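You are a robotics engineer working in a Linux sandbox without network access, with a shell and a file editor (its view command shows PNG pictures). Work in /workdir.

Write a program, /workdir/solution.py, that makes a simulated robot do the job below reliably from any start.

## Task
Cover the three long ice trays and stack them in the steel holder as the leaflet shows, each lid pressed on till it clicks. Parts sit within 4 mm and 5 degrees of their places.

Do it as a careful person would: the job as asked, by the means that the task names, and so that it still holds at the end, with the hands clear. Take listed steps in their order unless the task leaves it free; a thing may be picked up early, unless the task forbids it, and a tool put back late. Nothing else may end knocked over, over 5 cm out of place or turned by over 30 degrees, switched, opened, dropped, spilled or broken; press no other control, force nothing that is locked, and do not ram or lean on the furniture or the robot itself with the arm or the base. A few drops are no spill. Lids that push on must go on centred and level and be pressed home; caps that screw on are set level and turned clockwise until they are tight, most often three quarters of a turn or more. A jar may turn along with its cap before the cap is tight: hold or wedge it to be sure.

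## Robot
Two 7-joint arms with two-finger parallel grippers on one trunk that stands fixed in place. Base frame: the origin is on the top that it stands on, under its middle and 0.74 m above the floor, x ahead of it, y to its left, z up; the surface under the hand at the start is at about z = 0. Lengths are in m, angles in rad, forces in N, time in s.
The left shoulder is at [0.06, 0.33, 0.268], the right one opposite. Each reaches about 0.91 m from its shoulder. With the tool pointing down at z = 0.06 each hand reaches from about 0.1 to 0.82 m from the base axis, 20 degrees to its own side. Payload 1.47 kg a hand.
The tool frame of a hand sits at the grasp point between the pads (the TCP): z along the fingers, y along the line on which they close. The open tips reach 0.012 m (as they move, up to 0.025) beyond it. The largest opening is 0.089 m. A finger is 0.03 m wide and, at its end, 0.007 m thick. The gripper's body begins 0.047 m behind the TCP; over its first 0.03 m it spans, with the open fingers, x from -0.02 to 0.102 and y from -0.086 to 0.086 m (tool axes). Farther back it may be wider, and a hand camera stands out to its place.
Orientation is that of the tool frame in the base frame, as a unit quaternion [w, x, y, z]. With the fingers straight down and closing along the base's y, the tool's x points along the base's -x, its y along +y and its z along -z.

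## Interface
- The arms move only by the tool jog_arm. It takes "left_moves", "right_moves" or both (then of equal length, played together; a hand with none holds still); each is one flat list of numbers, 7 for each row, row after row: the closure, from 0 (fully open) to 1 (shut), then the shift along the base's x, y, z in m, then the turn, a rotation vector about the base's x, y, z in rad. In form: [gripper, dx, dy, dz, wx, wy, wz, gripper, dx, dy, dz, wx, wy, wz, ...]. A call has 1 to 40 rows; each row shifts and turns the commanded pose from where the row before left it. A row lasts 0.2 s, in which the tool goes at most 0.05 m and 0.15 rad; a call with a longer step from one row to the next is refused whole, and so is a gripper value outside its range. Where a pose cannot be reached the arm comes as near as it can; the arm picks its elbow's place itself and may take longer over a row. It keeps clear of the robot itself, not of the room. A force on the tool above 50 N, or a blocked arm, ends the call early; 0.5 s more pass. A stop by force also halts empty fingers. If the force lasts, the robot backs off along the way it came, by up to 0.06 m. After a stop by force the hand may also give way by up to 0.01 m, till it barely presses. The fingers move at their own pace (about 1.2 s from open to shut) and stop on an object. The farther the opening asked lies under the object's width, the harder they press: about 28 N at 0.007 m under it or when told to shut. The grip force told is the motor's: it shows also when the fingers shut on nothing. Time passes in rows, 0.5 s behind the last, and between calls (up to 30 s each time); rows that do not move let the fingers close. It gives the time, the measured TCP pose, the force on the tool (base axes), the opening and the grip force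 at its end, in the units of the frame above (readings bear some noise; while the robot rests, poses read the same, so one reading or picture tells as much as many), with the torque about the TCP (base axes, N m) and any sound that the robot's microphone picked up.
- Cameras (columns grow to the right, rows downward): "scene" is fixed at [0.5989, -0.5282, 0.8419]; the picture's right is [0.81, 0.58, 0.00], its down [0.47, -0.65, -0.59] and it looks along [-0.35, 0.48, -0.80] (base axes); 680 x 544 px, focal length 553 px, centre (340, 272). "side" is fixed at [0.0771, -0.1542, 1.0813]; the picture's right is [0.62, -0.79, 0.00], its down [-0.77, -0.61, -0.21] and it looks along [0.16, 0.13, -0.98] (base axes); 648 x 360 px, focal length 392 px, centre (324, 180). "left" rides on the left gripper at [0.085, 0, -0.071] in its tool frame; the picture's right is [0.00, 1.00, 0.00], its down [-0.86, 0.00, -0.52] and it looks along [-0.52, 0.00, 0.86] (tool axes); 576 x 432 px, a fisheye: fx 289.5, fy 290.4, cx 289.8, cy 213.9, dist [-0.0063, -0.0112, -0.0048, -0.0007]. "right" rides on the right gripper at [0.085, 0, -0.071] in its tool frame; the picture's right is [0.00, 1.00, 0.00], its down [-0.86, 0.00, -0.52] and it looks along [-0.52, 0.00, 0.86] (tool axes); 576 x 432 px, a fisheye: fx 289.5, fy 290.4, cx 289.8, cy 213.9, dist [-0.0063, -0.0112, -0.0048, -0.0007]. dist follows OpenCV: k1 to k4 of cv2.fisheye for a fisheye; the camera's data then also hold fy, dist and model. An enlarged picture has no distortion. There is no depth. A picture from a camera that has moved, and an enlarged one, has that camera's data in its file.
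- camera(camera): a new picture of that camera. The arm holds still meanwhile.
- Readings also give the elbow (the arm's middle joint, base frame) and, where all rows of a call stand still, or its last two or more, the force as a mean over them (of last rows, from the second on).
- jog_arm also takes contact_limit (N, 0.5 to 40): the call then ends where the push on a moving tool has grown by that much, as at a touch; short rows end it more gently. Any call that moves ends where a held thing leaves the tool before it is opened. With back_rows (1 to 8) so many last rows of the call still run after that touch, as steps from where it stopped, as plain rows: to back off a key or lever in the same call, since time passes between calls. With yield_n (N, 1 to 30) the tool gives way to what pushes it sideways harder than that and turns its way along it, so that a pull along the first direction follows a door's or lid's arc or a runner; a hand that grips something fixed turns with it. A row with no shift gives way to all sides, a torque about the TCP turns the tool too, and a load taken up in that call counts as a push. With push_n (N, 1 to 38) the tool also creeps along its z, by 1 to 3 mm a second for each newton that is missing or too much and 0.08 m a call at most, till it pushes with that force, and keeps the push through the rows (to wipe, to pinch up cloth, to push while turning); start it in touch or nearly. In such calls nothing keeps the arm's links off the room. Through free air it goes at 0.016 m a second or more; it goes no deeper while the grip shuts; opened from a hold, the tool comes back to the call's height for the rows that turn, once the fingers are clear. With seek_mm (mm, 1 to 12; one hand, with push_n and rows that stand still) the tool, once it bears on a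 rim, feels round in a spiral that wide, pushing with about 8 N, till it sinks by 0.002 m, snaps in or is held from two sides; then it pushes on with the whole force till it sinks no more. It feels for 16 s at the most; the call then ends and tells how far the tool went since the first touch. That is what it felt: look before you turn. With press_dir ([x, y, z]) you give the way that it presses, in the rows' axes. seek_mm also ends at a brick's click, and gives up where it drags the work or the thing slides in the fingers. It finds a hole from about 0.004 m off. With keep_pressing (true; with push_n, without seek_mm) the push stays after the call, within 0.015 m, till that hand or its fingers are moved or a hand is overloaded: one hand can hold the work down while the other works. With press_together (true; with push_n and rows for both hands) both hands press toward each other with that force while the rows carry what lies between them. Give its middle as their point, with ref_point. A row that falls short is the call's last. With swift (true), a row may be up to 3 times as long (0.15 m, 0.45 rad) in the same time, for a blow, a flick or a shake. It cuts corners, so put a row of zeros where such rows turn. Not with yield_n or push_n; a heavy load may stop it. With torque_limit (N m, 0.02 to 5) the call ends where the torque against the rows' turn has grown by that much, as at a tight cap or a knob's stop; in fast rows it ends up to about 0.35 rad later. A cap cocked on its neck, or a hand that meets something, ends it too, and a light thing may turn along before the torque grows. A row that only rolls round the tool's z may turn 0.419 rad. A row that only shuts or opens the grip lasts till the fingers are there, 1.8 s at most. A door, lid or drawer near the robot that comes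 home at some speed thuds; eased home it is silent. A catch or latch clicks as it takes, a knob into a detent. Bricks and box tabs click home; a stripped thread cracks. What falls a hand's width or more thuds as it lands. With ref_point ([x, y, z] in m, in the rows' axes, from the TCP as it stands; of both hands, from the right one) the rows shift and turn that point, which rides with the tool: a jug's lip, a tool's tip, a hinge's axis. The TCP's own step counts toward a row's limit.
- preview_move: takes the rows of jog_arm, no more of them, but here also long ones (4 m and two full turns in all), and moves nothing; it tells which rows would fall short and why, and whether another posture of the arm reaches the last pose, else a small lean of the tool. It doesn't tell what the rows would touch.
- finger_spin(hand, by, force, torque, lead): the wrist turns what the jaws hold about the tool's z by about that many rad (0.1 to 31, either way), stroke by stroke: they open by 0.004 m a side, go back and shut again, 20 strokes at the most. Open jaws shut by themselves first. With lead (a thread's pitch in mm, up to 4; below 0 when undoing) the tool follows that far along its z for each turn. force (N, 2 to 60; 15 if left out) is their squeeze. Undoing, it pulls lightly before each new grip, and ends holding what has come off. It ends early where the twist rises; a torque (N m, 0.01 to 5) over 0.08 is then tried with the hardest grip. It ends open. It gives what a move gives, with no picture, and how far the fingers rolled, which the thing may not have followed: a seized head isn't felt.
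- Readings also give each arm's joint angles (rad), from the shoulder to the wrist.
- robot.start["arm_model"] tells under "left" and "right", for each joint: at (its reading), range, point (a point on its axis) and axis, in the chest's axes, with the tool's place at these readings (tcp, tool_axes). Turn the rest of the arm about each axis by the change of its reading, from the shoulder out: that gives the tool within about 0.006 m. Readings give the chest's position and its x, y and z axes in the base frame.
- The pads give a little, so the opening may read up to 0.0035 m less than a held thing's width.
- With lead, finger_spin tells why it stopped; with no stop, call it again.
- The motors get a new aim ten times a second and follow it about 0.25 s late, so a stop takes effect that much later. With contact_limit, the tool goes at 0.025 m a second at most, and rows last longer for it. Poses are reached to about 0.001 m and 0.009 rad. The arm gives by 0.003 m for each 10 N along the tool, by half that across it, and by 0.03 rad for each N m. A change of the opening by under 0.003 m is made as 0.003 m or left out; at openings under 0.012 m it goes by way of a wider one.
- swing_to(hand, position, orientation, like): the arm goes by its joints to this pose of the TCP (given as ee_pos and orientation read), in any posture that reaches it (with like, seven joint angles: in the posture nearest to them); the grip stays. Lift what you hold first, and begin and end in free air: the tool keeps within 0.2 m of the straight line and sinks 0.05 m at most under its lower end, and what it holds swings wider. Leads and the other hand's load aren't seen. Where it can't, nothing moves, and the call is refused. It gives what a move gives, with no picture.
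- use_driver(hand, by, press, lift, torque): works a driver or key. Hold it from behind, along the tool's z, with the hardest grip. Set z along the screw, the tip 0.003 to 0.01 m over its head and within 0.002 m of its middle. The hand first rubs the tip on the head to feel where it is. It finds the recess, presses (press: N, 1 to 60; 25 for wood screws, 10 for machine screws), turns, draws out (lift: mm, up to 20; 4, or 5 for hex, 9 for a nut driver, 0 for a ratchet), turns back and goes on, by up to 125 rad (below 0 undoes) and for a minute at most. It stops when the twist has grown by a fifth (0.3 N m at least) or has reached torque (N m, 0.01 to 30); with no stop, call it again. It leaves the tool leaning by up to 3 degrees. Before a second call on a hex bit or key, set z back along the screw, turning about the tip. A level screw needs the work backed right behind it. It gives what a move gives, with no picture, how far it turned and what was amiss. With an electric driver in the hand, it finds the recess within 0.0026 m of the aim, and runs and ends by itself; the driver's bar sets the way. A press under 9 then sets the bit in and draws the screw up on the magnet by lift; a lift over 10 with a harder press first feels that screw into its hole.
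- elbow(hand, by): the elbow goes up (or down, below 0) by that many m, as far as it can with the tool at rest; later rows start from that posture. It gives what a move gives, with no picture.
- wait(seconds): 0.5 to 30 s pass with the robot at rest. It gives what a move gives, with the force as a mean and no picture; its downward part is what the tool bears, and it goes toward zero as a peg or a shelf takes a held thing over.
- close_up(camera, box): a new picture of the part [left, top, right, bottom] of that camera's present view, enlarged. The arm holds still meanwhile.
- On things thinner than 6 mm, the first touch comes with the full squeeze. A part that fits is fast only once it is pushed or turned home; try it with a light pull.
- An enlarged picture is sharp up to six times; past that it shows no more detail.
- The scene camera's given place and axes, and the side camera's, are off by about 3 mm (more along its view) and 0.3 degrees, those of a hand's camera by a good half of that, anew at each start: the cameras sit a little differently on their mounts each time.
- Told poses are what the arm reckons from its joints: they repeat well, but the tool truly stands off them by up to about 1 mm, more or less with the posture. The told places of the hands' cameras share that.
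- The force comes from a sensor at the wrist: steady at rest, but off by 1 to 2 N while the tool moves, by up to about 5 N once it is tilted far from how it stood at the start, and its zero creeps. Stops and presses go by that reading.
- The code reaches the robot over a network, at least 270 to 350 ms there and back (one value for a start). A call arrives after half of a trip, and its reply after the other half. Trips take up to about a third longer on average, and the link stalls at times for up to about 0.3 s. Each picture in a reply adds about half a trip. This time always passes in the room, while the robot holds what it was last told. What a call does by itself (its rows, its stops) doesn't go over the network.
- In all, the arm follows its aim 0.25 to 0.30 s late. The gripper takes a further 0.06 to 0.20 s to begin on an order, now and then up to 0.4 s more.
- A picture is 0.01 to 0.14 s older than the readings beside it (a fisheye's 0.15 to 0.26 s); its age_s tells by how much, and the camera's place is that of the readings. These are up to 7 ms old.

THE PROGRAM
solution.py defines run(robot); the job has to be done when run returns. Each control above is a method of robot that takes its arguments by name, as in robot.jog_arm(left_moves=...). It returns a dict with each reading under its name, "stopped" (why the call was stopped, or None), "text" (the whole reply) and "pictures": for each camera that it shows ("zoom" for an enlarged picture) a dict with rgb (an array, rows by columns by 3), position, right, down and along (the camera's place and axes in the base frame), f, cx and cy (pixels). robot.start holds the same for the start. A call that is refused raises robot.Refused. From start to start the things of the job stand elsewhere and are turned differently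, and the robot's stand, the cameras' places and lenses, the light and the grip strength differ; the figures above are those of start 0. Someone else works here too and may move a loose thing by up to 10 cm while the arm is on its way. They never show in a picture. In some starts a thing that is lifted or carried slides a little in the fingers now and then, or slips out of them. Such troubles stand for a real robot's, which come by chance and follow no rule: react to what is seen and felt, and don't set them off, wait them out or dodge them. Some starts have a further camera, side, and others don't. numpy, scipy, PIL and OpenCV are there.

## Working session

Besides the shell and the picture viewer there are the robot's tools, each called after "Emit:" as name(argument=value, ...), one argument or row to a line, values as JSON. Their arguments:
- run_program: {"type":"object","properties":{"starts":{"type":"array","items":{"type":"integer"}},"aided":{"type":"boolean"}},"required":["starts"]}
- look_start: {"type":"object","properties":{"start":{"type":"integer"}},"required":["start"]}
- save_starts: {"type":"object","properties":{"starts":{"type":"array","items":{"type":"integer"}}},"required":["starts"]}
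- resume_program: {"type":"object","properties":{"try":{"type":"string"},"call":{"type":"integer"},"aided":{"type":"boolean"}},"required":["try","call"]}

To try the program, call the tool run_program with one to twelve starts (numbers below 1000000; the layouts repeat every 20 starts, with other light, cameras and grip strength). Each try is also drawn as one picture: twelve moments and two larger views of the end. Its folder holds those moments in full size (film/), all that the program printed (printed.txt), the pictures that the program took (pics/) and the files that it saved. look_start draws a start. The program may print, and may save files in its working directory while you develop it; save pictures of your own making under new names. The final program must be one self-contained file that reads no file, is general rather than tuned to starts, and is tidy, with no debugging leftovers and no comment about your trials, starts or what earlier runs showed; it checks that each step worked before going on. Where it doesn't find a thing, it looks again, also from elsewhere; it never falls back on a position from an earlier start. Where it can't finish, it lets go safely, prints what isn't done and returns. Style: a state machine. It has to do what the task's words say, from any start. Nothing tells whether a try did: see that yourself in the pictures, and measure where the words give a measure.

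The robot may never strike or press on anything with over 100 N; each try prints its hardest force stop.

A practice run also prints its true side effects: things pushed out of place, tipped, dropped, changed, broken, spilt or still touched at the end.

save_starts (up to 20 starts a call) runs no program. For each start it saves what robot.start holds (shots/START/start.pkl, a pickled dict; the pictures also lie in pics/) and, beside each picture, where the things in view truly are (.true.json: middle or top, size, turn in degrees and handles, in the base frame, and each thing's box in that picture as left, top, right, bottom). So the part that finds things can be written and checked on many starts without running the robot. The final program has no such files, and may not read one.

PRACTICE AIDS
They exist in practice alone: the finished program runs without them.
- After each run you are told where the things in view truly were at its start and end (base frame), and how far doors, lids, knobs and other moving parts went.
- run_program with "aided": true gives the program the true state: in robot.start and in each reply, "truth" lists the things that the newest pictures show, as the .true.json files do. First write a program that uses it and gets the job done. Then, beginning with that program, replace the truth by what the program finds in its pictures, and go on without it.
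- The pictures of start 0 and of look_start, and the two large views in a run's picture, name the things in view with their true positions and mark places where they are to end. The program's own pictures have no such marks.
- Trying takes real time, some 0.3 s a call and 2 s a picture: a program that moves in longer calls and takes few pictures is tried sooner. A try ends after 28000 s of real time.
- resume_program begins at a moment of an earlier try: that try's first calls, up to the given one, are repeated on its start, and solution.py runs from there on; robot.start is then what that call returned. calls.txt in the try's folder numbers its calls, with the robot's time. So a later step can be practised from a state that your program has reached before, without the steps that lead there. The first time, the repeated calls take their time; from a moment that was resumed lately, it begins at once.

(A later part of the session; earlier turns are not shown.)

View /tmp/a.png

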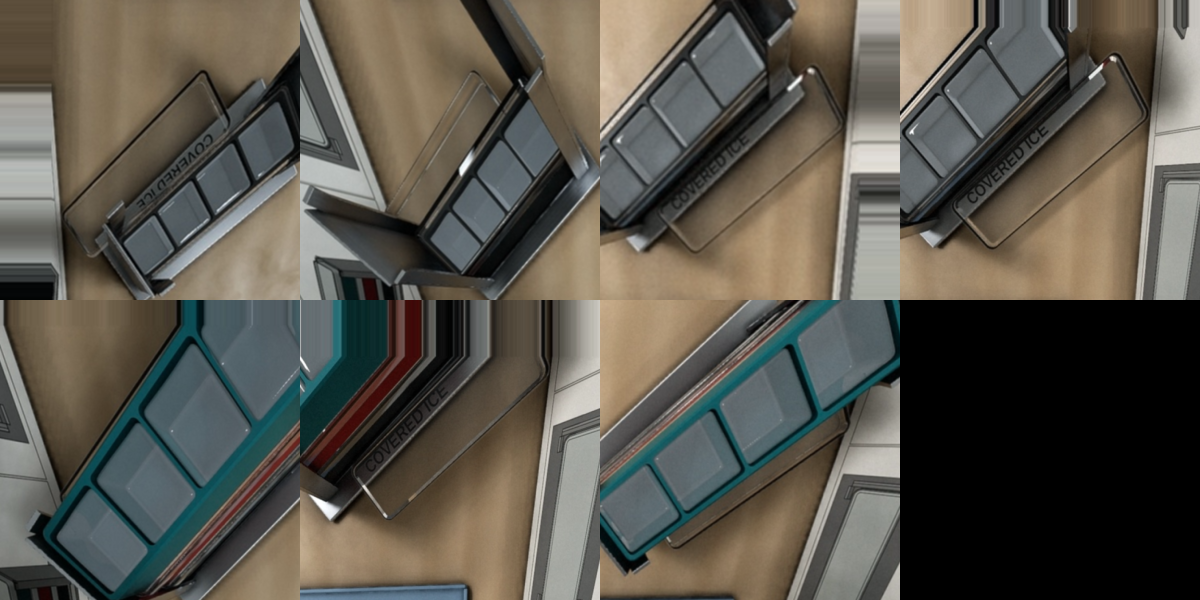

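```bash
cd /workdir && ls && wc -l src/*.py && cat build.sh && cat src/a_geometry.py src/b_shapes.py
```

```text
build.sh
dev
mont.py
pics
runs
shots
solution.py
src
src_v1
src_v2
src_v3
src_v4
start0
tr.py
  111 src/a_geometry.py
  212 src/b_shapes.py
  318 src/c_vision.py
  207 src/d_arm.py
  133 src/e_plan.py
  462 src/f_job.py
 1443 total
#!/bin/sh
cd /workdir && cat src/[a-f]_*.py "$@" > solution.py && python3 -c "import solution"
"""Cover three ice trays and stack them in the steel holder, in the leaflet's order."""
import itertools
from dataclasses import dataclass, replace
from enum import Enum, auto

import cv2
import numpy as np
from scipy import ndimage
from scipy.spatial.transform import Rotation

# ------------------------------------------------------------------ geometry
# A pose is a 4 x 4 matrix. A part's frame is at its middle, x along it and z up;
# the holder's frame is under its middle, on the table.


def shift(x=0.0, y=0.0, z=0.0):
    pose = np.eye(4)
    pose[:3, 3] = x, y, z
    return pose


def turn(x=0.0, y=0.0, z=0.0):
    pose = np.eye(4)
    pose[:3, :3] = Rotation.from_rotvec([x, y, z]).as_matrix()
    return pose


def flat(x, y, z, yaw):
    return shift(x, y, z) @ turn(z=yaw)


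def inverse(pose):
    return np.linalg.inv(pose)


def apply(pose, points):
    return np.asarray(points) @ pose[:3, :3].T + pose[:3, 3]


def rotation_vector(pose):
    return Rotation.from_matrix(pose[:3, :3]).as_rotvec()


def yaw_of(pose):
    """Heading of a part, or of a hand, judged by its y axis."""
    return np.arctan2(-pose[0, 1], pose[1, 1])


def tilt_of(pose):
    return np.arccos(np.clip(pose[2, 2], -1, 1))


def wrap(angle, period=2 * np.pi):
    return (angle + period / 2) % period - period / 2


def distance(a, b):
    return np.linalg.norm(a[:3, 3] - b[:3, 3])


def unit(vectors):
    return vectors / np.maximum(np.linalg.norm(vectors, axis=-1, keepdims=True), 1e-9)


HALF_TURN = turn(z=np.pi)
FINGERS_DOWN = turn(y=np.pi)
CORNERS = np.array(list(itertools.product((-1, 1), repeat=3)))


@dataclass
class Box:
    pose: np.ndarray
    half: np.ndarray

    @staticmethod
    def between(low, high):
        low, high = np.array(low), np.array(high)
        return Box(shift(*(low + high) / 2), np.abs(high - low) / 2)

    def corners(self):
        return apply(self.pose, CORNERS * self.half)

    def hides(self, eye, points):
        """Which of the points lie in or behind the box, seen from eye."""
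        into = inverse(self.pose)
        start = apply(into, eye)
        rays = apply(into, points) - start + 1e-12
        a, b = (-self.half - start) / rays, (self.half - start) / rays
        enter, leave = np.minimum(a, b).max(-1), np.maximum(a, b).min(-1)
        return (enter < leave) & (enter < 1) & (leave > 0)


def placed(pose, boxes):
    return [Box(pose @ box.pose, box.half) for box in boxes]


def clearance(boxes, others):
    """Least gap between two sets of boxes along their separating axes; below 0 they overlap."""
    if not boxes or not others:
        return np.inf
    pairs = list(itertools.product(boxes, others))
    poses = np.array([[a.pose, b.pose] for a, b in pairs])
    halves = np.array([[*a.half, *b.half] for a, b in pairs])
    own = poses[..., :3, :3].transpose(0, 1, 3, 2).reshape(-1, 6, 3)
    crossed = np.cross(own[:, :3, None], own[:, None, 3:]).reshape(-1, 9, 3)
    axes = np.concatenate([own, unit(crossed + 1e-7)], axis=1)
    apart = np.abs(np.einsum("pak,pk->pa", axes, poses[:, 0, :3, 3] - poses[:, 1, :3, 3]))
    spans = np.einsum("paj,pj->pa", np.abs(np.einsum("pak,pjk->paj", axes, own)), halves)
    return (apart - spans).max(1).min()


# ------------------------------------------------------------------ shapes

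FULL_GAP = 0.089
CAMERA = shift(0.085, 0, -0.071)
LENS = turn(y=-0.543) @ turn(z=np.pi / 2)


def tip_reach(gap):
    """How far the fingertips reach beyond the TCP at this opening."""
    return np.interp(gap, [0.0, 0.022, 0.048, 0.065, 0.076, 0.089],
                     [0.0243, 0.0254, 0.0232, 0.0202, 0.0171, 0.0122])


def hand_boxes(gap):
    """The hand in its tool frame: the two fingertips first, then all the rest."""
    tip, inner = tip_reach(gap), gap / 2
    sided = [((-0.0155, inner, tip - 0.012), (0.0155, inner + 0.007, tip)),
             ((-0.016, inner, tip - 0.052), (0.016, inner + 0.016, tip - 0.012)),
             ((-0.016, 0.02, -0.08), (0.016, inner + 0.032, tip - 0.05)),
             ((-0.01, 0.04, -0.08), (0.01, 0.058 + 0.32 * gap, tip - 0.062))]
    boxes = [Box.between(np.multiply(low, (1, side, 1)), np.multiply(high, (1, side, 1)))
             for low, high in sided for side in (1, -1)]
    return boxes + [Box.between((-0.03, -0.053, -0.066), (0.024, 0.053, -0.047)),
                    Box.between((-0.038, -0.053, -0.15), (0.036, 0.053, -0.066)),
                    Box.between((-0.055, -0.055, -0.26), (0.055, 0.055, -0.15)),
                    Box.between((-0.061, -0.02, -0.118), (-0.037, 0.02, -0.079)),
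                    Box(shift(0.093, 0, -0.0815) @ LENS, np.full(3, 0.0125))]


# A short piece of an edge: its middle, half its run, the way out of the material, and which
# side of the thing it belongs to. It shows while the face with the normal `front` is turned
# to the camera and the face with the normal `back` is turned away.
EDGE = np.dtype([("middle", float, 3), ("run", float, 3), ("out", float, 3),
                 ("front", float, 3), ("back", float, 3), ("side", int)])
UP = np.array([0.0, 0.0, 1.0])
ANY = np.zeros(3)
SIDES = np.array([[1.0, 0, 0], [0, 1, 0], [-1, 0, 0], [0, -1, 0]])


def line(start, end, out, front=ANY, back=ANY, side=0, piece=0.016):
    start, end = np.array(start), np.array(end)
    count = max(1, round(np.linalg.norm(end - start) / piece))
    run = (end - start) / (2 * count)
    return [(start + (2 * i + 1) * run, run, out, front, back, side) for i in range(count)]


def block_edges(top, foot, rounding, middle_x=0.0, hollow=False, piece=0.016):
    """Outline of a block, or of a hollow, with top and foot as (half length, half width, z)."""
    edges = []
    for side, normal in enumerate(SIDES):
        along = np.cross(UP, normal)
        run = along * (np.abs(along) @ top - rounding)
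        high, low = ((normal + UP) * level + (middle_x, 0, 0) for level in (top, foot))
        out = -normal if hollow else normal
        wall = unit(np.cross(along, high - low)) * (-1 if hollow else 1)
        edges += line(high - run, high + run, out + UP, UP, wall, side, piece)
        edges += line(low - run, low + run, out, wall, -UP, side, piece)
    return edges


def level_outline(half_x, half_y, z, rounding=0.005, middle_x=0.0):
    """A level rectangle that shows from all sides."""
    edges, half = [], np.array([half_x, half_y, 0])
    for side, normal in enumerate(SIDES):
        along = np.cross(UP, normal)
        middle, run = normal * half + (middle_x, 0, z), along * (np.abs(along) @ half - rounding)
        edges += line(middle - run, middle + run, normal, side=side, piece=0.014)
    return np.array(edges, EDGE)


def across(strips):
    return ndimage.gaussian_filter1d(strips, 0.8, axis=1, order=1)


def saturate(strength, half):
    return strength ** 2 / (strength ** 2 + half ** 2)


def crests(strength, width=5):
    """Keep only the tops of the humps of each row."""
    return (strength / (ndimage.maximum_filter1d(strength, width, axis=1) + 1e-6)) ** 2


def colour_step(strips, scale):
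    """Edge likelihood along strips of log colour that run outward: any sharp change."""
    strength = np.linalg.norm(across(np.exp(strips / 2)), axis=2)
    return saturate(strength, 0.35) * crests(strength)


def dark_step(strips, scale):
    """The same where the inside is darker in some colour, as the trays and the fingers are."""
    strength = np.linalg.norm(np.maximum(across(np.exp(strips / 2)), 0), axis=2)
    return saturate(strength, 0.3) * crests(strength)


def dark_line(strips, scale):
    """The same for the thin dark band that the rim of a clear lid shows as."""
    grey = ndimage.gaussian_filter1d(strips.mean(2), 0.5, axis=1)
    depth = ndimage.grey_closing(grey, size=(1, 2 * round(0.002 * scale) + 3)) - grey
    strength = ndimage.gaussian_filter1d(depth, 0.0005 * scale, axis=1)
    return saturate(strength, 0.1) * crests(strength, 2 * round(0.0015 * scale) + 3)


@dataclass(eq=False)
class Shape:
    edges: np.ndarray
    boxes: list
    likelihood: object

    @property
    def half(self):
        return self.boxes[0].half


CELLS = (-0.063, -0.021, 0.021, 0.063)


def tray_shape(width=0.048):
    """Each cell counts as a side of its own, so that a fit that is a cell off scores low."""
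    edges = [(*edge[:-1], 0) for edge in block_edges((0.086, width / 2, 0.02), (0.086, width / 2, -0.0175), 0.007)]
    for number, x in enumerate(CELLS, 1):
        cell = block_edges((0.0198, width * 0.43, 0.02), (0.0192, width * 0.402, 0.0175), 0.005, x, hollow=True)
        edges += [(*edge[:-1], number) for edge in cell]
    return Shape(np.array(edges, EDGE), [Box(shift(), np.array([0.086, width / 2, 0.02]))], dark_step)


def block_shape(width, height):
    """A tray that does not show its cells."""
    edges = block_edges((0.086, width / 2, height / 2), (0.086, width / 2, -height / 2), 0.007, piece=0.012)
    return Shape(np.array(edges, EDGE), [Box(shift(), np.array([0.086, width / 2, height / 2]))], dark_step)


def side_tray_shape(width=0.039):
    return block_shape(width, 0.048)


def upturned_tray_shape(width=0.048):
    return block_shape(width, 0.038)


def lid_shape(width=0.053, from_afar=False):
    """A lid is soft: between the fingers it is as narrow as their gap.

    Its rim does not show at a glancing view, nor, from afar, straight from above. The last
    stretches of the long sides count by themselves, so that a fit that is off along it scores low.
    """
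    inset = np.interp(width, [0.031, 0.053], [0.0017, 0.0006])
    rim = level_outline(0.0873, width / 2 - inset, 0.0046, 0.006)
    rim["middle"][rim["side"] % 2 == 0, 2] = 0.006
    for side, end in ((4, 1), (5, -1)):
        rim["side"][(rim["out"][:, 1] != 0) & (end * rim["middle"][:, 0] > 0.068)] = side
    rim["front"] = rim["out"] + 1.3 * UP
    if from_afar:
        outside = rim.copy()
        outside["front"], rim["back"] = rim["out"] - 0.16 * UP, rim["out"] + 0.08 * UP
        rim = np.concatenate([rim, outside])
    return Shape(rim, [Box(shift(), np.array([0.0885, width / 2, 0.0065]))], dark_line)


def holder_shape():
    edges = block_edges((0.102, 0.045, 0.008), (0.102, 0.045, 0.0), 0.002)
    boxes = [Box.between((-0.102, -0.045, 0), (0.102, 0.045, 0.008))]
    for end in (1, -1):
        ahead = np.array([end, 0, 0])
        boxes += [Box.between((end * 0.09, -0.0305, 0), (end * 0.0925, 0.0305, 0.126)),
                  Box.between((end * 0.0925, -0.0305, 0.126), (end * 0.096, 0.0305, 0.13))]
        for x in (0.0937, 0.0962):
            edges += line((end * x, -0.029, 0.13), (end * x, 0.029, 0.13), ahead, side=5 + end)
        for flank in (1, -1):
            mirror, aside = np.array([end, flank, 1]), np.array([0, flank, 0])
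            boxes += [Box.between(mirror * (0.076, 0.028, 0), mirror * (0.09, 0.0305, 0.126)),
                      Box.between(mirror * (0.076, 0.0305, 0.126), mirror * (0.09, 0.034, 0.13))]
            for y in (0.0317, 0.0342):
                edges += line(mirror * (0.077, y, 0.13), mirror * (0.089, y, 0.13), aside, side=5, piece=0.006)
            for x, y, first, second in ((0.076, 0.028, -ahead, -aside), (0.076, 0.0305, -ahead, aside),
                                        (0.0925, 0.0305, ahead, aside)):
                for front, back in ((first, second), (second, first)):
                    edges += line(mirror * (x, y, 0.02), mirror * (x, y, 0.12), first + second,
                                  front, back, 5, 0.025)
    return Shape(np.array(edges, EDGE), boxes, colour_step)


def board_shape(rails):
    edges = block_edges((0.12, 0.125, 0.01), (0.12, 0.125, 0.0), 0.003, piece=0.03)
    boxes = [Box.between((-0.12, -0.125, 0), (0.12, 0.125, 0.008))]
    for side in (1, -1):
        boxes += [Box.between((side * 0.114, -0.125, 0), (side * 0.12, 0.125, 0.011)),
                  Box.between((-0.12, side * 0.119, 0), (0.12, side * 0.125, 0.011))]
        if rails:
            boxes.append(Box.between((side * 0.057, -0.116, 0), (side * 0.063, 0.116, 0.015)))
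            for x in (0.057, 0.063):
                edges += line((side * x, -0.11, 0.015), (side * x, 0.11, 0.015), SIDES[0], side=4, piece=0.03)
    return Shape(np.array(edges, EDGE), boxes, colour_step)


def fingers_shape():
    """The outline of the open fingers, in the tool's axes but from the hand camera's place."""
    edges = []
    for flank in (1, -1):
        lines = [((0.01, 0.0444, 0.0093), (-0.01, 0.0444, 0.0093), (0, -1, 0)),
                 ((-0.0143, 0.0444, 0.005), (-0.0143, 0.0444, -0.024), (0, -1, 0)),
                 ((0.015, 0.048, 0.0095), (0.015, 0.051, 0.0095), (1, 0, 0)),
                 ((0.015, 0.0521, 0.008), (0.015, 0.0521, 0.0), (0, 1, 0))]
        for start, end, out in np.multiply(lines, (1, flank, 1)):
            edges += line(*apply(inverse(CAMERA), [start, end]), out, side=len(edges), piece=0.002)
    return Shape(np.array(edges, EDGE), [], dark_step)


TRAY, LID, HOLDER, FINGERS = tray_shape(), lid_shape(from_afar=True), holder_shape(), fingers_shape()
TRAY_BOARD, LID_BOARD = board_shape(rails=False), board_shape(rails=True)
```

```bash
cd /workdir && cat src/c_vision.py
```

```text
# ------------------------------------------------------------------ vision


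class Lie(Enum):
    """How far a part has rolled over."""
    UPRIGHT = 0.0
    ON_SIDE = np.pi / 2
    UPTURNED = np.pi


@dataclass(eq=False)
class Thing:
    shape: Shape
    pose: np.ndarray
    score: float = 0.0
    name: str = ""
    lie: Lie = Lie.UPRIGHT

    def boxes(self):
        return placed(self.pose, self.shape.boxes)


class View:
    """An enlarged picture; `correction` takes its camera from the told pose to the true one."""

    def __init__(self, picture, correction, in_the_way):
        self.rgb = picture["rgb"]
        self.log = np.log(self.rgb.astype(np.float32) + 12)
        self.focal = picture["f"]
        self.centre = np.array([picture["cx"], picture["cy"]]) - 0.5
        told = shift(*picture["position"])
        told[:3, :3] = np.transpose([picture["right"], picture["down"], picture["along"]])
        self.pose = correction @ told
        self.in_the_way = in_the_way

    def project(self, points):
        local = apply(inverse(self.pose), points)
        return self.centre + self.focal * local[..., :2] / np.maximum(local[..., 2:], 1e-3)

    def shows(self, points, boxes=()):
        pixels = self.project(points)
        shown = ((pixels > 5) & (pixels < np.array(self.rgb.shape[1::-1]) - 6)).all(-1)
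        for box in (*self.in_the_way, *boxes):
            if shown.any():
                shown[shown] = ~box.hides(self.pose[:3, 3], points[shown])
        return shown

    def sample(self, pixels):
        return cv2.remap(self.log, pixels.astype(np.float32), None, cv2.INTER_LINEAR,
                         borderMode=cv2.BORDER_REPLICATE)


class Probes:
    """For each piece of edge in view, how likely the edge is at each offset across it."""

    def __init__(self, shape, pose, views, reach, boxes=()):
        self.offsets = np.linspace(-reach, reach, 81)
        own = [Box(pose @ box.pose, box.half - 0.0008) for box in shape.boxes if len(shape.boxes) > 1]
        found = [self._probe(shape, pose, view, [*own, *boxes]) for view in views]
        self.view_index = np.repeat(np.arange(len(views)), [len(each[0]) for each in found])
        self.points, self.normals, self.sides, self.profiles = map(np.concatenate, zip(*found))

    def _probe(self, shape, pose, view, boxes):
        eye = view.pose[:3, 3]
        to_eye = unit(apply(inverse(pose), eye) - shape.edges["middle"])
        facing = {name: (shape.edges[name] * to_eye).sum(1) for name in ("front", "back", "run")}
        edges = shape.edges[(facing["front"] >= 0) & (facing["back"] <= 0)
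                            & (np.abs(facing["run"]) < 0.97 * np.linalg.norm(shape.edges["run"], axis=1))]
        for end in (1, -1):
            edges = edges[view.shows(apply(pose, edges["middle"] + end * edges["run"]), boxes)]
        points = apply(pose, edges["middle"])
        runs, outs = edges["run"] @ pose[:3, :3].T, edges["out"] @ pose[:3, :3].T
        normals = unit(np.cross(runs, points - eye))
        normals *= np.where((normals * outs).sum(1) < 0, -1, 1)[:, None]
        if not len(edges):
            return points, normals, edges["side"], np.zeros((0, len(self.offsets)))
        pixels = view.project(points)
        along = view.project(points + runs) - pixels
        outward = unit(along[:, ::-1] * (1, -1))
        scales = ((view.project(points + 1e-4 * normals) - pixels) * outward).sum(1) / 1e-4
        outward, scales = outward * np.sign(scales)[:, None], np.abs(scales)
        count = int(self.offsets[-1] * scales.max()) + 20
        steps = np.arange(-count, count + 1)
        strip = pixels[:, None] + steps[:, None] * outward[:, None]
        strips = np.mean([view.sample(strip + t * along[:, None]) for t in np.linspace(-0.8, 0.8, 11)], axis=0)
        likely = shape.likelihood(strips, np.median(scales))
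        profiles = [np.interp(self.offsets * scale, steps, row) for scale, row in zip(scales, likely)]
        return points, normals, edges["side"], np.array(profiles)

    def slopes(self, frame):
        """How each offset changes with a small shift and turn in that frame."""
        normals = self.normals @ frame[:3, :3]
        return np.hstack([normals, np.cross(apply(inverse(frame), self.points), normals)])

    def support(self, offsets, slack):
        """The likelihood of each piece near the given offsets."""
        step = self.offsets[1] - self.offsets[0]
        near = np.arange(-int(2 * slack / step) - 1, int(2 * slack / step) + 2) * step
        widened = ndimage.grey_dilation(np.log(self.profiles + 1e-3), structure=[-0.5 * (near / slack) ** 2])
        widened = np.pad(np.exp(widened), ((0, 0), (1, 1)))
        index = np.clip((offsets - self.offsets[0]) / step + 1.5, 0, len(self.offsets) + 1).astype(int)
        return widened[np.arange(len(widened)), index]

    def best_move(self, slopes, spread):
        """Search widely for the move that puts most pieces on edges."""
        weights = np.bincount(self.sides)[self.sides] ** -0.5

        def ranked(moves, slack):
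            worth = self.support(moves @ slopes.T, slack) @ weights / weights.sum()
            return moves[np.argsort(0.002 * ((moves / spread) ** 2).sum(1) - worth)]

        random, slack = np.random.default_rng(0), 0.12 * self.offsets[-1]
        moves = ranked(random.normal(size=(1500, 6)) * spread, slack)[:30]
        moves = ranked(np.tile(moves, (30, 1)) + 0.3 * random.normal(size=(900, 6)) * spread, slack)
        slacks = np.geomspace(slack, 0.0006, 4)
        return ranked(np.array([self.settle(slopes, move, 0, spread, slacks) for move in moves[:30:3]]), 0.0005)[0]

    def settle(self, slopes, move, expected, spread, slacks):
        """Least squares onto the nearest likely edges, from `move` on."""
        for slack in slacks:
            pull = self.profiles ** 2 * np.exp(-0.5 * ((self.offsets - (slopes @ move)[:, None]) / slack) ** 2)
            targets = pull @ self.offsets / (pull.sum(1) + 1e-12)
            weighted = slopes.T * pull.max(1) / 0.0007 ** 2
            move = np.linalg.solve(weighted @ slopes + np.diag(spread ** -2.0),
                                   weighted @ targets + expected / spread ** 2)
        return move

    def score(self, slack=0.001):
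        """From 0 to 1: how well the edges show, the weakest side counting for half."""
        support = self.support(np.zeros(len(self.sides)), slack)
        sides = [support[self.sides == side].mean() for side in np.flatnonzero(np.bincount(self.sides) > 1)]
        return (support.mean() + min(sides)) / 2 if len(sides) > 2 else support.mean() / 2


def moved(move):
    return shift(*move[:3]) @ turn(*move[3:])


def move_between(a, b):
    relative = inverse(a) @ b
    return np.concatenate([relative[:3, 3], rotation_vector(relative)])


def fit(shape, guess, views, spread, reach, boxes=()):
    """Fit a shape's edges to the views; spread is the guess's doubt in its six freedoms."""
    pose, spread = guess, np.maximum(spread, 1e-6)
    for span, wide in ((reach, True), (min(reach, 0.006), True), (0.003, False)):
        probes = Probes(shape, pose, views, span, boxes)
        if len(probes.sides) < 8:
            return Thing(shape, pose)
        slopes, expected = probes.slopes(pose), move_between(pose, guess)
        move = probes.best_move(slopes, spread * span / reach) if wide else np.zeros(6)
        slacks = np.geomspace(0.001, 0.0006, 8)
        pose = pose @ moved(probes.settle(slopes, move, expected, spread, slacks))
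    probes = Probes(shape, pose, views, 0.003, boxes)
    return Thing(shape, pose, probes.score() if len(probes.sides) >= 8 else 0.0)


def fit_held(shape, guess, view, fingertips):
    """Fit a part between the fingers, where it may have slid down and tipped."""
    best = Thing(shape, guess)
    for tipped, slid in itertools.product(sorted(np.linspace(-0.5, 0.5, 11), key=abs), (0, 0.009)):
        start = shift(z=-slid) @ fingertips @ turn(y=tipped) @ inverse(fingertips) @ guess
        seen = fit(shape, start, [view], np.array([0.003, 0.0005, 0.005, 0.015, 0.05, 0.006]), 0.012)
        if seen.score > best.score + 0.04:
            best = seen
        if best.score > 0.8:
            break
    return best


YAWS = np.arange(0, np.pi, np.pi / 60)
GRID_STEP = 0.003
GRID = np.dstack(np.indices((200, 427, 1))) * GRID_STEP + (0.04, -0.64, 0)    # the table within reach


class EdgeMap:
    """The lines that the views show in a level plane over the table."""

    def __init__(self, views, z, contrast):
        points = GRID + z * UP
        self.seen, self.layers = np.zeros(GRID.shape[:2], np.float32), []
        for view in views:
            shown = view.shows(points)
            if shown.sum() < 100:
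                continue
            window = ndimage.find_objects(shown.astype(int))[0]
            pixels = cv2.resize(view.project(points[window]), None, fx=3, fy=3)
            plane = cv2.GaussianBlur(view.sample(pixels), None, 0.6)
            plane -= cv2.GaussianBlur(plane, None, 4)
            gx, gy = np.gradient(plane, axis=(0, 1))
            tensor = np.dstack([(gx * gx - gy * gy).sum(2), (2 * gx * gy).sum(2), (gx * gx + gy * gy).sum(2)])
            tensor = cv2.GaussianBlur(tensor, None, 2)[1::3, 1::3] * shown[window][..., None]
            self.layers.append((window, *np.moveaxis(tensor[..., :2] / (tensor[..., 2:] + contrast ** 2), 2, 0)))
            self.seen += shown

    def lines(self, heading):
        total = np.zeros_like(self.seen)
        cosine, sine = np.float32([np.cos(2 * heading), np.sin(2 * heading)])
        for window, straight, slanted in self.layers:
            match = np.maximum(-cosine * straight - sine * slanted, 0)
            total[window] += match * match * match
        return total / np.maximum(self.seen, 1)


def peak_poses(worth, yaws, count):
    """The level poses on the table where maps over the grid, one for each yaw, are highest."""
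    worth = np.array(worth)
    peaks = np.argwhere((worth == ndimage.maximum_filter(worth, 7, mode="wrap")) & (worth > 0.15))
    peaks = peaks[np.argsort(-worth[tuple(peaks.T)])[:count]]
    return [flat(*GRID[row, column], yaws[k]) for k, row, column in peaks]


def search(views, outline, count, contrast, yaws=YAWS):
    """The likeliest poses on the table of an outline of level edges."""
    heights = outline["middle"][:, 2].round(3)
    maps = {z: EdgeMap(views, z, contrast) for z in set(heights)}
    size, worth = GRID.shape[1::-1], []
    for yaw in yaws:
        lines = {(z, quarter): maps[z].lines(yaw + quarter * np.pi / 2) for z in maps for quarter in (0, 1)}
        sides = {}
        for edge, z, cell in zip(outline, heights, apply(turn(z=yaw), outline["middle"]) / GRID_STEP):
            layer = lines[z, int(abs(edge["run"][1]) > abs(edge["run"][0]))]
            slide = np.array([[1, 0, -cell[1]], [0, 1, -cell[0]]])
            sides.setdefault(edge["side"], []).append(cv2.warpAffine(layer, slide, size, flags=cv2.INTER_NEAREST))
        worth.append(np.mean([np.sqrt(np.mean(side, axis=0)) for side in sides.values()], axis=0))
    return peak_poses(worth, yaws, count)


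def search_dark(views, z, count, boxes):
    """The likeliest poses on the table of a tray, from where it is dark at that height."""
    points, dark, seen = GRID + z * UP, 0, 0
    for view in views:
        shown = view.shows(points, boxes)
        darker = np.median(view.log.min(2)) - view.sample(view.project(points)).min(2)
        dark, seen = dark + shown * np.clip(darker, 0, 1.2), seen + shown
    around = GRID[:63, :63] - GRID[31, 31]
    masks = [(np.abs(apply(turn(z=-yaw), around)) < TRAY.half).all(2) for yaw in YAWS]
    return peak_poses([cv2.filter2D(dark / (seen + 0.5), -1, mask / mask.sum()) for mask in masks], YAWS, count)


LEVEL = np.array([0.005, 0.005, 0.0005, 0, 0, 0.04])
LOOSE = np.array([0.005, 0.005, 0.004, 0.1, 0.06, 0.04])
FALLEN = np.array([0.005, 0.005, 0.005, 0.02, 0.07, 0.04])
HUES = {"black tray": -0.05, "red tray": 1.2, "teal tray": -0.8}


def best_apart(things, count, taken=()):
    """The best fits that overlap neither one another nor the boxes that are taken."""
    kept = []
    for thing in sorted(things, key=lambda each: -each.score):
        core = Box(thing.pose, thing.shape.half - (0.005, 0.005, 0.003))
        if len(kept) < count and clearance([core], [*taken, *boxes_of(kept)]) > 0:
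            kept.append(thing)
    return kept


def boxes_of(things):
    return [box for thing in things for box in thing.boxes()]


def find_holder(views, shape):
    outline = np.concatenate([level_outline(0.102, 0.045, 0.006), shape.edges[shape.edges["middle"][:, 2] > 0.129]])
    fits = [fit(shape, guess, views, LEVEL, 0.012) for guess in search(views, outline, 4, 0.03)]
    return best_apart(fits, 1)


def find_boards(views, boxes):
    guesses = search(views, level_outline(0.118, 0.123, 0.008), 6, 0.03, np.arange(0.8, 2.35, 0.05))
    boards = []
    for shape in (LID_BOARD, TRAY_BOARD):
        fits = [fit(shape, guess, views, LEVEL, 0.012, boxes) for guess in guesses
                if all(distance(guess, board.pose) > 0.22 for board in boards)]
        boards += best_apart(fits, 1)
    return boards


def fit_tray(guess, views, boxes):
    """A small tilt does not show for certain, so such a tray is taken to stand level."""
    tray = fit(TRAY, guess, views, LOOSE, 0.012, boxes)
    if tray.score > 0.35 and tilt_of(tray.pose) < 0.11:
        level = flat(*tray.pose[:3, 3], yaw_of(tray.pose))
        tray.pose = fit(TRAY, level, views, np.array([0.002, 0.002, 0.002, 0, 0, 0.02]), 0.004, boxes).pose
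    return tray


def find_trays(views, z, boxes):
    outline = np.concatenate([level_outline(0.0205, 0.0215, z + 0.019, middle_x=x) for x in CELLS])
    trays = [fit_tray(guess @ shift(z=z), views, boxes) for guess in search(views, outline, 12, 0.1)]
    return [named_by_hue(tray, views, boxes) for tray in trays if tray.score > 0.45]


def find_fallen_trays(views, boxes):
    """Trays that have rolled over or lie on other things."""
    trays, covered = [], [Box(box.pose, box.half + 0.004) for box in boxes]
    for z, slopes in ((0.022, (0,)), (0.034, (0,)), (0.05, (-0.3, 0.3)), (0.07, (0,))):
        for guess, slope in itertools.product(search_dark(views, z + 0.015, 3, covered), slopes):
            for lie, shape in zip(Lie, (TRAY, side_tray_shape(), upturned_tray_shape())):
                rough = fit(shape, guess @ shift(z=z) @ turn(y=slope), views, 1.5 * FALLEN, 0.02, boxes)
                if rough.score > 0.3:
                    trays.append(replace(fit(shape, rough.pose, views, FALLEN, 0.012, boxes), lie=lie))
    trays = [tray for tray in trays if tray.score > 0.45]
    upright = [tray for tray in trays if tray.lie is Lie.UPRIGHT]
    return [named_by_hue(tray, views, boxes) for tray in upright + best_apart(trays, 3, boxes_of(upright))]


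def named_by_hue(tray, views, boxes):
    """The tray, named after how much redder than grey its rim is."""
    rim = apply(tray.pose, level_outline(*tray.shape.half - (0.0015, 0.0018, 0.0005))["middle"])
    colours = np.concatenate([view.sample(view.project(rim)[None])[0, view.shows(rim, boxes)] for view in views])
    hue = np.median(colours @ (1, -0.5, -0.5)) if len(colours) else 0.0
    return replace(tray, name=min(HUES, key=lambda name: abs(HUES[name] - hue)))


def find_lids(views, z, boxes):
    lids = [fit(LID, guess @ shift(z=z), views, LOOSE, 0.014, boxes)
            for guess in search(views, level_outline(0.087, 0.026, z + 0.005), 20, 0.04)]
    return [replace(lid, name="lid") for lid in lids if lid.score > 0.48]
```

```bash
cd /workdir && cat src/d_arm.py src/e_plan.py
```

```text
# ------------------------------------------------------------------ arms

TRAVEL_HEIGHT = 0.2
STAND_OFF = shift(z=-0.07)
MID_TWIST = 2.9
PARKED_JOINTS = (0.7, -1.2, -1.0, 2.35, -0.5, 1.65, -1.45)
PRESS_FORCES = (0, 10, 18, 25, 32, 38)
PRESS_DRIFT = 0.00012    # m that the arm bends outward for each N that it presses down


class Trouble(Exception):
    """A step did not go as planned."""


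def at_height(pose, z):
    return shift(z=z - pose[2, 3]) @ pose


class Arm:
    def __init__(self, robot, name):
        self.robot, self.name = robot, name
        self.side = 1 if name == "left" else -1
        self.foot = np.array([0.06, self.side * 0.33, 0.0])
        self.reply = robot.start
        self.closure = 0.0
        self.mount = np.eye(4)
        self.load = None         # the kind of part between the fingers
        self.heard_click = False

    def read(self, key):
        return np.array(self.reply[f"{self.name}_{key}"])

    @property
    def pose(self):
        w, *xyz = self.read("orientation")
        return shift(*self.read("ee_pos")) @ turn(*Rotation.from_quat([*xyz, w]).as_rotvec())

    @property
    def gap(self):
        return float(self.read("finger_gap"))

    @property
    def joints(self):
        return self.read("joint angles")

    def to_polar(self, pose, twist_near=MID_TWIST):
        """A pose as bearing and distance from the arm's foot, height, wrist twist and lean."""
        x, y, z = pose[:3, 3] - self.foot
        bearing, yaw = np.arctan2(y, x), yaw_of(pose)
        twist = twist_near + wrap(self.side * (yaw - bearing) - twist_near)
        return np.array([bearing, np.hypot(x, y), z, twist, *rotation_vector(turn(z=-yaw) @ pose @ FINGERS_DOWN)])

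    def from_polar(self, polar):
        bearing, radius, z, twist, *lean = polar
        return flat(*self.foot, bearing) @ flat(radius, 0, z, self.side * twist) @ turn(*lean) @ FINGERS_DOWN

    def strain(self, pose):
        """0 for a comfortable pose, 1 with the wrist fully twisted, too near the foot or too far aside."""
        wrist = pose @ shift(z=-0.2)
        _, radius, _, twist = self.to_polar(wrist)[:4]
        return max(0.0, (abs(twist - MID_TWIST) - 1.7) / 0.8, (0.22 - radius) / 0.045, (abs(wrist[1, 3]) - 0.52) / 0.08)

    def rows(self, targets, step, swing=0.14):
        """Rows that lead through the targets, on arcs round the arm's foot."""
        knots = [self.to_polar(self.pose, self.joints[6] + MID_TWIST), *map(self.to_polar, targets)]
        poses = [self.pose]
        for start, end in zip(knots, knots[1:]):
            bearing, radius, z, twist, *lean = end - start
            length = np.linalg.norm([bearing * max(start[1], end[1]), radius, z])
            angle = abs(bearing + self.side * twist) + np.linalg.norm(lean)
            count = int(max(length / step, angle / swing)) + 1
            poses += [self.from_polar(polar) for polar in np.linspace(start, end, count + 1)[1:]]
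        return np.array([[self.closure, *(b - a)[:3, 3], *rotation_vector(b @ inverse(a))]
                         for a, b in zip(poses, poses[1:])])

    def can_follow(self, targets):
        rows = self.rows(targets, step=0.15, swing=0.6)
        try:
            reply = self.robot.preview_move(**{f"{self.name}_moves": rows.ravel().tolist()})
        except self.robot.Refused:
            return False
        return "every row is in reach" in reply["text"]

    def jog(self, rows, **options):
        """Play rows; tells whether a touch, or something shifting in the fingers, stopped them."""
        for first in range(0, len(rows), 40):
            moves = np.ravel(rows[first:first + 40]).tolist()
            self.reply = self.robot.jog_arm(**{f"{self.name}_moves": moves}, **options)
            self.heard_click |= any(sound in str(self.reply.get("heard")) for sound in ("snap", "click"))
            if self.load and not self.holds(self.load):
                raise Trouble("the part slipped out of the fingers")
            stopped = self.reply["stopped"]
            if stopped and not any(harmless in stopped for harmless in ("as much as was asked", "left the tool")):
                raise Trouble(f"the {self.name} arm was {stopped}")
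            if stopped:
                return True
        return False

    def stay(self, count, **options):
        return self.jog([[self.closure, 0, 0, 0, 0, 0, 0]] * count, **options)

    def move(self, *targets, step=0.04, within=0.004):
        for target in targets:
            for _ in range(4):
                self.jog(self.rows([target], step))
                miss = np.linalg.norm(move_between(self.pose, target) * (1, 1, 1, 0.09, 0.09, 0.09))
                if miss < within:
                    break
            if miss > 0.008:
                raise Trouble(f"the {self.name} arm fell short")

    def touch(self, target, force, step=0.005, tries=2):
        """Go towards the target till something resists, and does so again; tells whether anything did."""
        for attempt in range(tries):
            before = self.pose
            if not self.jog(self.rows([target], step), contact_limit=force):
                return False
            if attempt and distance(before, self.pose) < 0.001:
                break
            step = min(step, 0.0015)
        return True

    def press_till_click(self):
        """Press straight down, harder and harder; tells whether a click came."""
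        inward = unit((self.foot - self.pose[:3, 3]) * (1, 1, 0))
        for before, force in zip(PRESS_FORCES, PRESS_FORCES[1:]):
            against_drift = [self.closure, *inward * PRESS_DRIFT * (force - before) / 3, 0, 0, 0]
            self.jog([against_drift] * 3 + [[self.closure, 0, 0, 0, 0, 0, 0]] * 2, push_n=force)
            if self.heard_click:
                return True
        return False

    def grip(self, gap):
        self.load, self.closure = None, 1 - gap / FULL_GAP
        if self.stay(2):
            self.stay(4)

    def close_round(self, tool, gap):
        """Go to this pose round a part, and grip."""
        if self.touch(tool, 4) and distance(self.pose, tool) > 0.003:
            raise Trouble("the fingers met something")
        self.grip(gap)

    def holds(self, kind):
        return kind.held_gap - 0.006 < self.gap < kind.width + 0.004 and self.read("grasp_force") > 0.6

    def rise(self, step=0.02):
        above = at_height(self.pose, TRAVEL_HEIGHT)
        for _ in range(5):
            if self.pose[2, 3] > TRAVEL_HEIGHT - 0.005:
                return
            self.jog(self.rows([above], step))
        raise Trouble(f"the {self.name} hand does not come up")

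    def viewpoint(self, x, y, z, lean):
        """The tool's pose with its camera at that place on this arm's side, looking outward."""
        return flat(x, self.side * y, z, self.side * np.pi / 2) @ FINGERS_DOWN @ turn(y=lean) @ inverse(CAMERA)

    def park(self):
        """Go to the resting place; an arm whose wrist has flipped swings back into its usual posture."""
        place = self.viewpoint(0.3, 0.42, 0.36, 0.4)
        if distance(self.pose, place) > 0.01:
            self.rise()
            if self.can_follow([place]):
                self.move(place)
            else:
                self.jog(self.rows([at_height(self.pose, 0.33)], 0.04))
        if distance(self.pose, place) > 0.01 or np.abs(self.joints - PARKED_JOINTS)[4:].max() > 1.4:
            *xyz, w = Rotation.from_matrix(place[:3, :3]).as_quat().tolist()
            self.reply = self.robot.swing_to(hand=self.name, position=place[:3, 3].tolist(), orientation=[w, *xyz],
                                             like=list(PARKED_JOINTS))

    def withdraw(self):
        """Free the fingers and park; shut fingers may be inside a part, so they open only afterwards."""
        self.load = None
        if 0.025 < self.gap < 0.06:
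            self.grip(0.063)
        if self.pose[2, 2] > -0.6:
            self.jog(self.rows([self.pose @ STAND_OFF], 0.02))
        self.park()
        self.grip(FULL_GAP)

    def look(self, points):
        """An enlarged view of these points from the hand's fisheye camera."""
        lens, tool = self.robot.start["pictures"][self.name], self.pose
        local = apply(inverse(tool @ CAMERA @ LENS), points)
        aside = np.linalg.norm(local[:, :2], axis=1, keepdims=True)
        pixels = (lens["cx"], lens["cy"]) + lens["f"] * np.arctan2(aside, local[:, 2:]) * unit(local[:, :2])
        size = np.array(lens["rgb"].shape[1::-1])
        low = np.clip(pixels.min(0), 0, size - 60)
        high = np.clip(pixels.max(0), low + 60, size)
        reply = self.robot.close_up(camera=self.name, box=[int(value) for value in (*low, *high)])
        hand = [Box(box.pose, box.half + 0.001) for box in placed(tool, hand_boxes(self.gap)[:-1])]
        return View(reply["pictures"]["zoom"], tool @ self.mount @ inverse(tool), hand)

    def calibrate(self):
        """Find how the camera sits on the hand, from where it sees the open fingers."""
        self.mount = np.eye(4)
        camera = self.pose @ CAMERA
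        view = self.look(Box(self.pose, np.array([0.016, 0.062, 0.015])).corners())
        view.in_the_way = []
        fingers = fit(FINGERS, camera, [view], np.array([0.002] * 3 + [0.003] * 3), 0.008)
        if fingers.score > 0.7:
            self.mount = CAMERA @ inverse(fingers.pose) @ self.pose
        return fingers.score > 0.7


# ------------------------------------------------------------------ planning


@dataclass(frozen=True)
class Kind:
    """How one kind of part is handled."""
    shape: object      # its shape, given its width
    width: float
    squeeze: float     # the opening to ask for
    held_gap: float    # the opening that results
    lean: float        # the preferred lean of the hand along the part
    depths: tuple      # heights of the fingertips over its middle, best first
    offset: float = 0  # the preferred distance of the fingers from its middle


TRAYS = Kind(tray_shape, 0.048, 0.0, 0.046, 0.2, (-0.012, -0.005))
LIDS = Kind(lid_shape, 0.053, 0.038, 0.0385, 0.0, (-0.011, -0.009, -0.007, -0.005, -0.003, -0.001))
KINDS = {
    ("tray", Lie.UPRIGHT): TRAYS,
    ("tray", Lie.ON_SIDE): Kind(side_tray_shape, 0.04, 0.0, 0.038, 0.0, (-0.012, -0.005, 0.005), 0.03),
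    ("tray", Lie.UPTURNED): replace(TRAYS, shape=upturned_tray_shape, lean=0.0, offset=0.03),
    ("lid", Lie.UPRIGHT): LIDS,
    ("lid", Lie.UPTURNED): replace(LIDS, offset=0.03),
}
OFFSETS = (0.0, 0.014, -0.014, 0.03, -0.03, 0.045, -0.045, 0.06, -0.06)
LEANS = (0.0, 0.1, 0.2, 0.35, 0.5, -0.15, -0.3, -0.45)
OPENINGS = (0.021, 0.014, 0.008)
MEETING_PLACES = {Lie.ON_SIDE: (0.33, 0, 0.45), Lie.UPTURNED: (0.47, 0, 0.43)}


@dataclass
class Grasp:
    arm: Arm
    part: Thing
    hold: np.ndarray   # the tool's pose in the part's frame
    opening: float
    put: np.ndarray    # the tool's pose with the part on its seat; None if, held so, it cannot go there


def holds(kind):
    """Ways to hold a part across its width, each with its cost."""
    for flip, offset, lean, depth in itertools.product((shift(), HALF_TURN), OFFSETS, LEANS, kind.depths):
        tips = flip @ shift(offset, 0, depth + 0.013 * abs(np.sin(lean)))
        hold = tips @ FINGERS_DOWN @ turn(y=lean) @ shift(z=-tip_reach(kind.held_gap))
        cost = ((abs(offset) - kind.offset) / 0.025) ** 2 + abs(lean - kind.lean) / 0.12
        yield cost + (depth - kind.depths[0]) / 0.002 + 1.5 * (lean < 0) + 3 * (offset > 0.02), hold


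def free_opening(tool, kind, obstacles):
    """The widest opening with which the hand can come to this pose and shut, or None."""
    if clearance(placed(tool, hand_boxes(kind.held_gap)), obstacles) < 0.001:
        return None
    for spare in OPENINGS:
        hand = hand_boxes(kind.width + spare)
        if all(clearance(placed(tool @ shift(z=-back), hand), obstacles) > 0.002 for back in (0, 0.03, 0.06)):
            return kind.width + spare
    return None


def way_to_put(arm, place, hold, kind, obstacles, margin=0.0):
    """The tool's pose that puts a part, held so, in a place, either way round; or None."""
    hand = hand_boxes(kind.width + OPENINGS[1])
    for tool in sorted((place @ flip @ hold for flip in (shift(), HALF_TURN)), key=arm.strain):
        if arm.strain(tool) < 1.2 and clearance(placed(tool, hand), obstacles) > margin:
            return tool
    return None


def plan_grasp(arms, parts, kind, things, holder, seat, avoid):
    """The cheapest grasp of any of the parts that is clear and in reach, or None."""
    options = []
    for arm, part, (cost, hold) in itertools.product(arms, parts, holds(kind)):
        tool = part.pose @ hold
        if arm.strain(tool) < 1 and arm.side * tool[1, 3] > -0.2:
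            tried = sum(distance(tool, pose) < 0.01 for pose in avoid)
            far = np.linalg.norm(tool[:3, 3] - arm.foot) > 0.5
            options.append((cost + 3 * arm.strain(tool) + 4 * tried + 6 * far + 3 * tilt_of(part.pose),
                            arm, part, hold))
    options.sort(key=lambda option: option[0])
    for direct in (True, False):
        previews = 0
        for _, arm, part, hold in options:
            tool = part.pose @ hold
            put = way_to_put(arm, seat, hold, kind, holder.boxes(), 0.005) if direct else tool
            if put is None or arm.strain(put) > 1:
                continue
            opening = free_opening(tool, kind, boxes_of(thing for thing in things if thing is not part))
            if opening is None:
                continue
            above = at_height(tool @ STAND_OFF, max(TRAVEL_HEIGHT, tool[2, 3] + 0.07))
            if arm.can_follow([above, tool @ STAND_OFF, tool, at_height(tool, TRAVEL_HEIGHT),
                               at_height(put, TRAVEL_HEIGHT), put]):
                return Grasp(arm, part, hold, opening, put if direct else None)
            previews += 1
            if previews == 25:
                break
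    return None


def plan_hand_over(giver, taker, given, lie, kind, holder, seat):
    """Where the giver offers a part on end, and the taker's grasp of it from another side; or None."""
    given = given if given[0, 0] < 0 else HALF_TURN @ given
    offered, taken = (flat(*MEETING_PLACES[lie], arm.side * lie.value / 2) @ turn(y=np.pi / 2) for arm in (giver, taker))
    if not giver.can_follow([offered @ given]):
        return None
    opening = kind.width + OPENINGS[0]
    hand = hand_boxes(opening)
    for _, hold in sorted(holds(kind), key=lambda option: option[0]):
        tool, put = taken @ hold, way_to_put(taker, seat, hold, kind, holder.boxes(), 0.005)
        if put is None or hold[0, 0] > 0 or clearance(placed(tool, hand), placed(offered @ given, hand)) < 0.008:
            continue
        if taker.can_follow([tool @ STAND_OFF, tool]) and taker.can_follow([at_height(put, TRAVEL_HEIGHT), put]):
            return offered @ given, Grasp(taker, Thing(kind.shape(), taken), hold, opening, put)
    return None


def free_spot(arm, likely_holds, kind, things, boards):
    """The tool's pose that lays the held part on level, open ground where it is easy to take."""
    obstacles, half = boxes_of(things), kind.shape().half
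    places = [board.pose @ shift(y=y, z=max(box.corners()[:, 2].max() for box in board.shape.boxes[::3]))
              for board in boards for y in np.arange(-0.08, 0.081, 0.01)]
    places += [flat(x, y, 0, yaw) for x in np.arange(0.24, 0.37, 0.02) for y in np.arange(-0.3, 0.31, 0.02)
               for yaw in np.arange(4) * np.pi / 4]
    places.sort(key=lambda place: distance(place, shift(0.34, arm.side * 0.27)))
    for hold, ground in itertools.product(likely_holds, places):
        place = ground @ shift(z=half[2])
        if clearance([Box(place, half + (0.008, 0.01, -0.002))], obstacles) > 0:
            tool = way_to_put(arm, place, hold, kind, obstacles, 0.002)
            if tool is not None and arm.can_follow([at_height(tool, TRAVEL_HEIGHT), tool]):
                return tool
    return None
```

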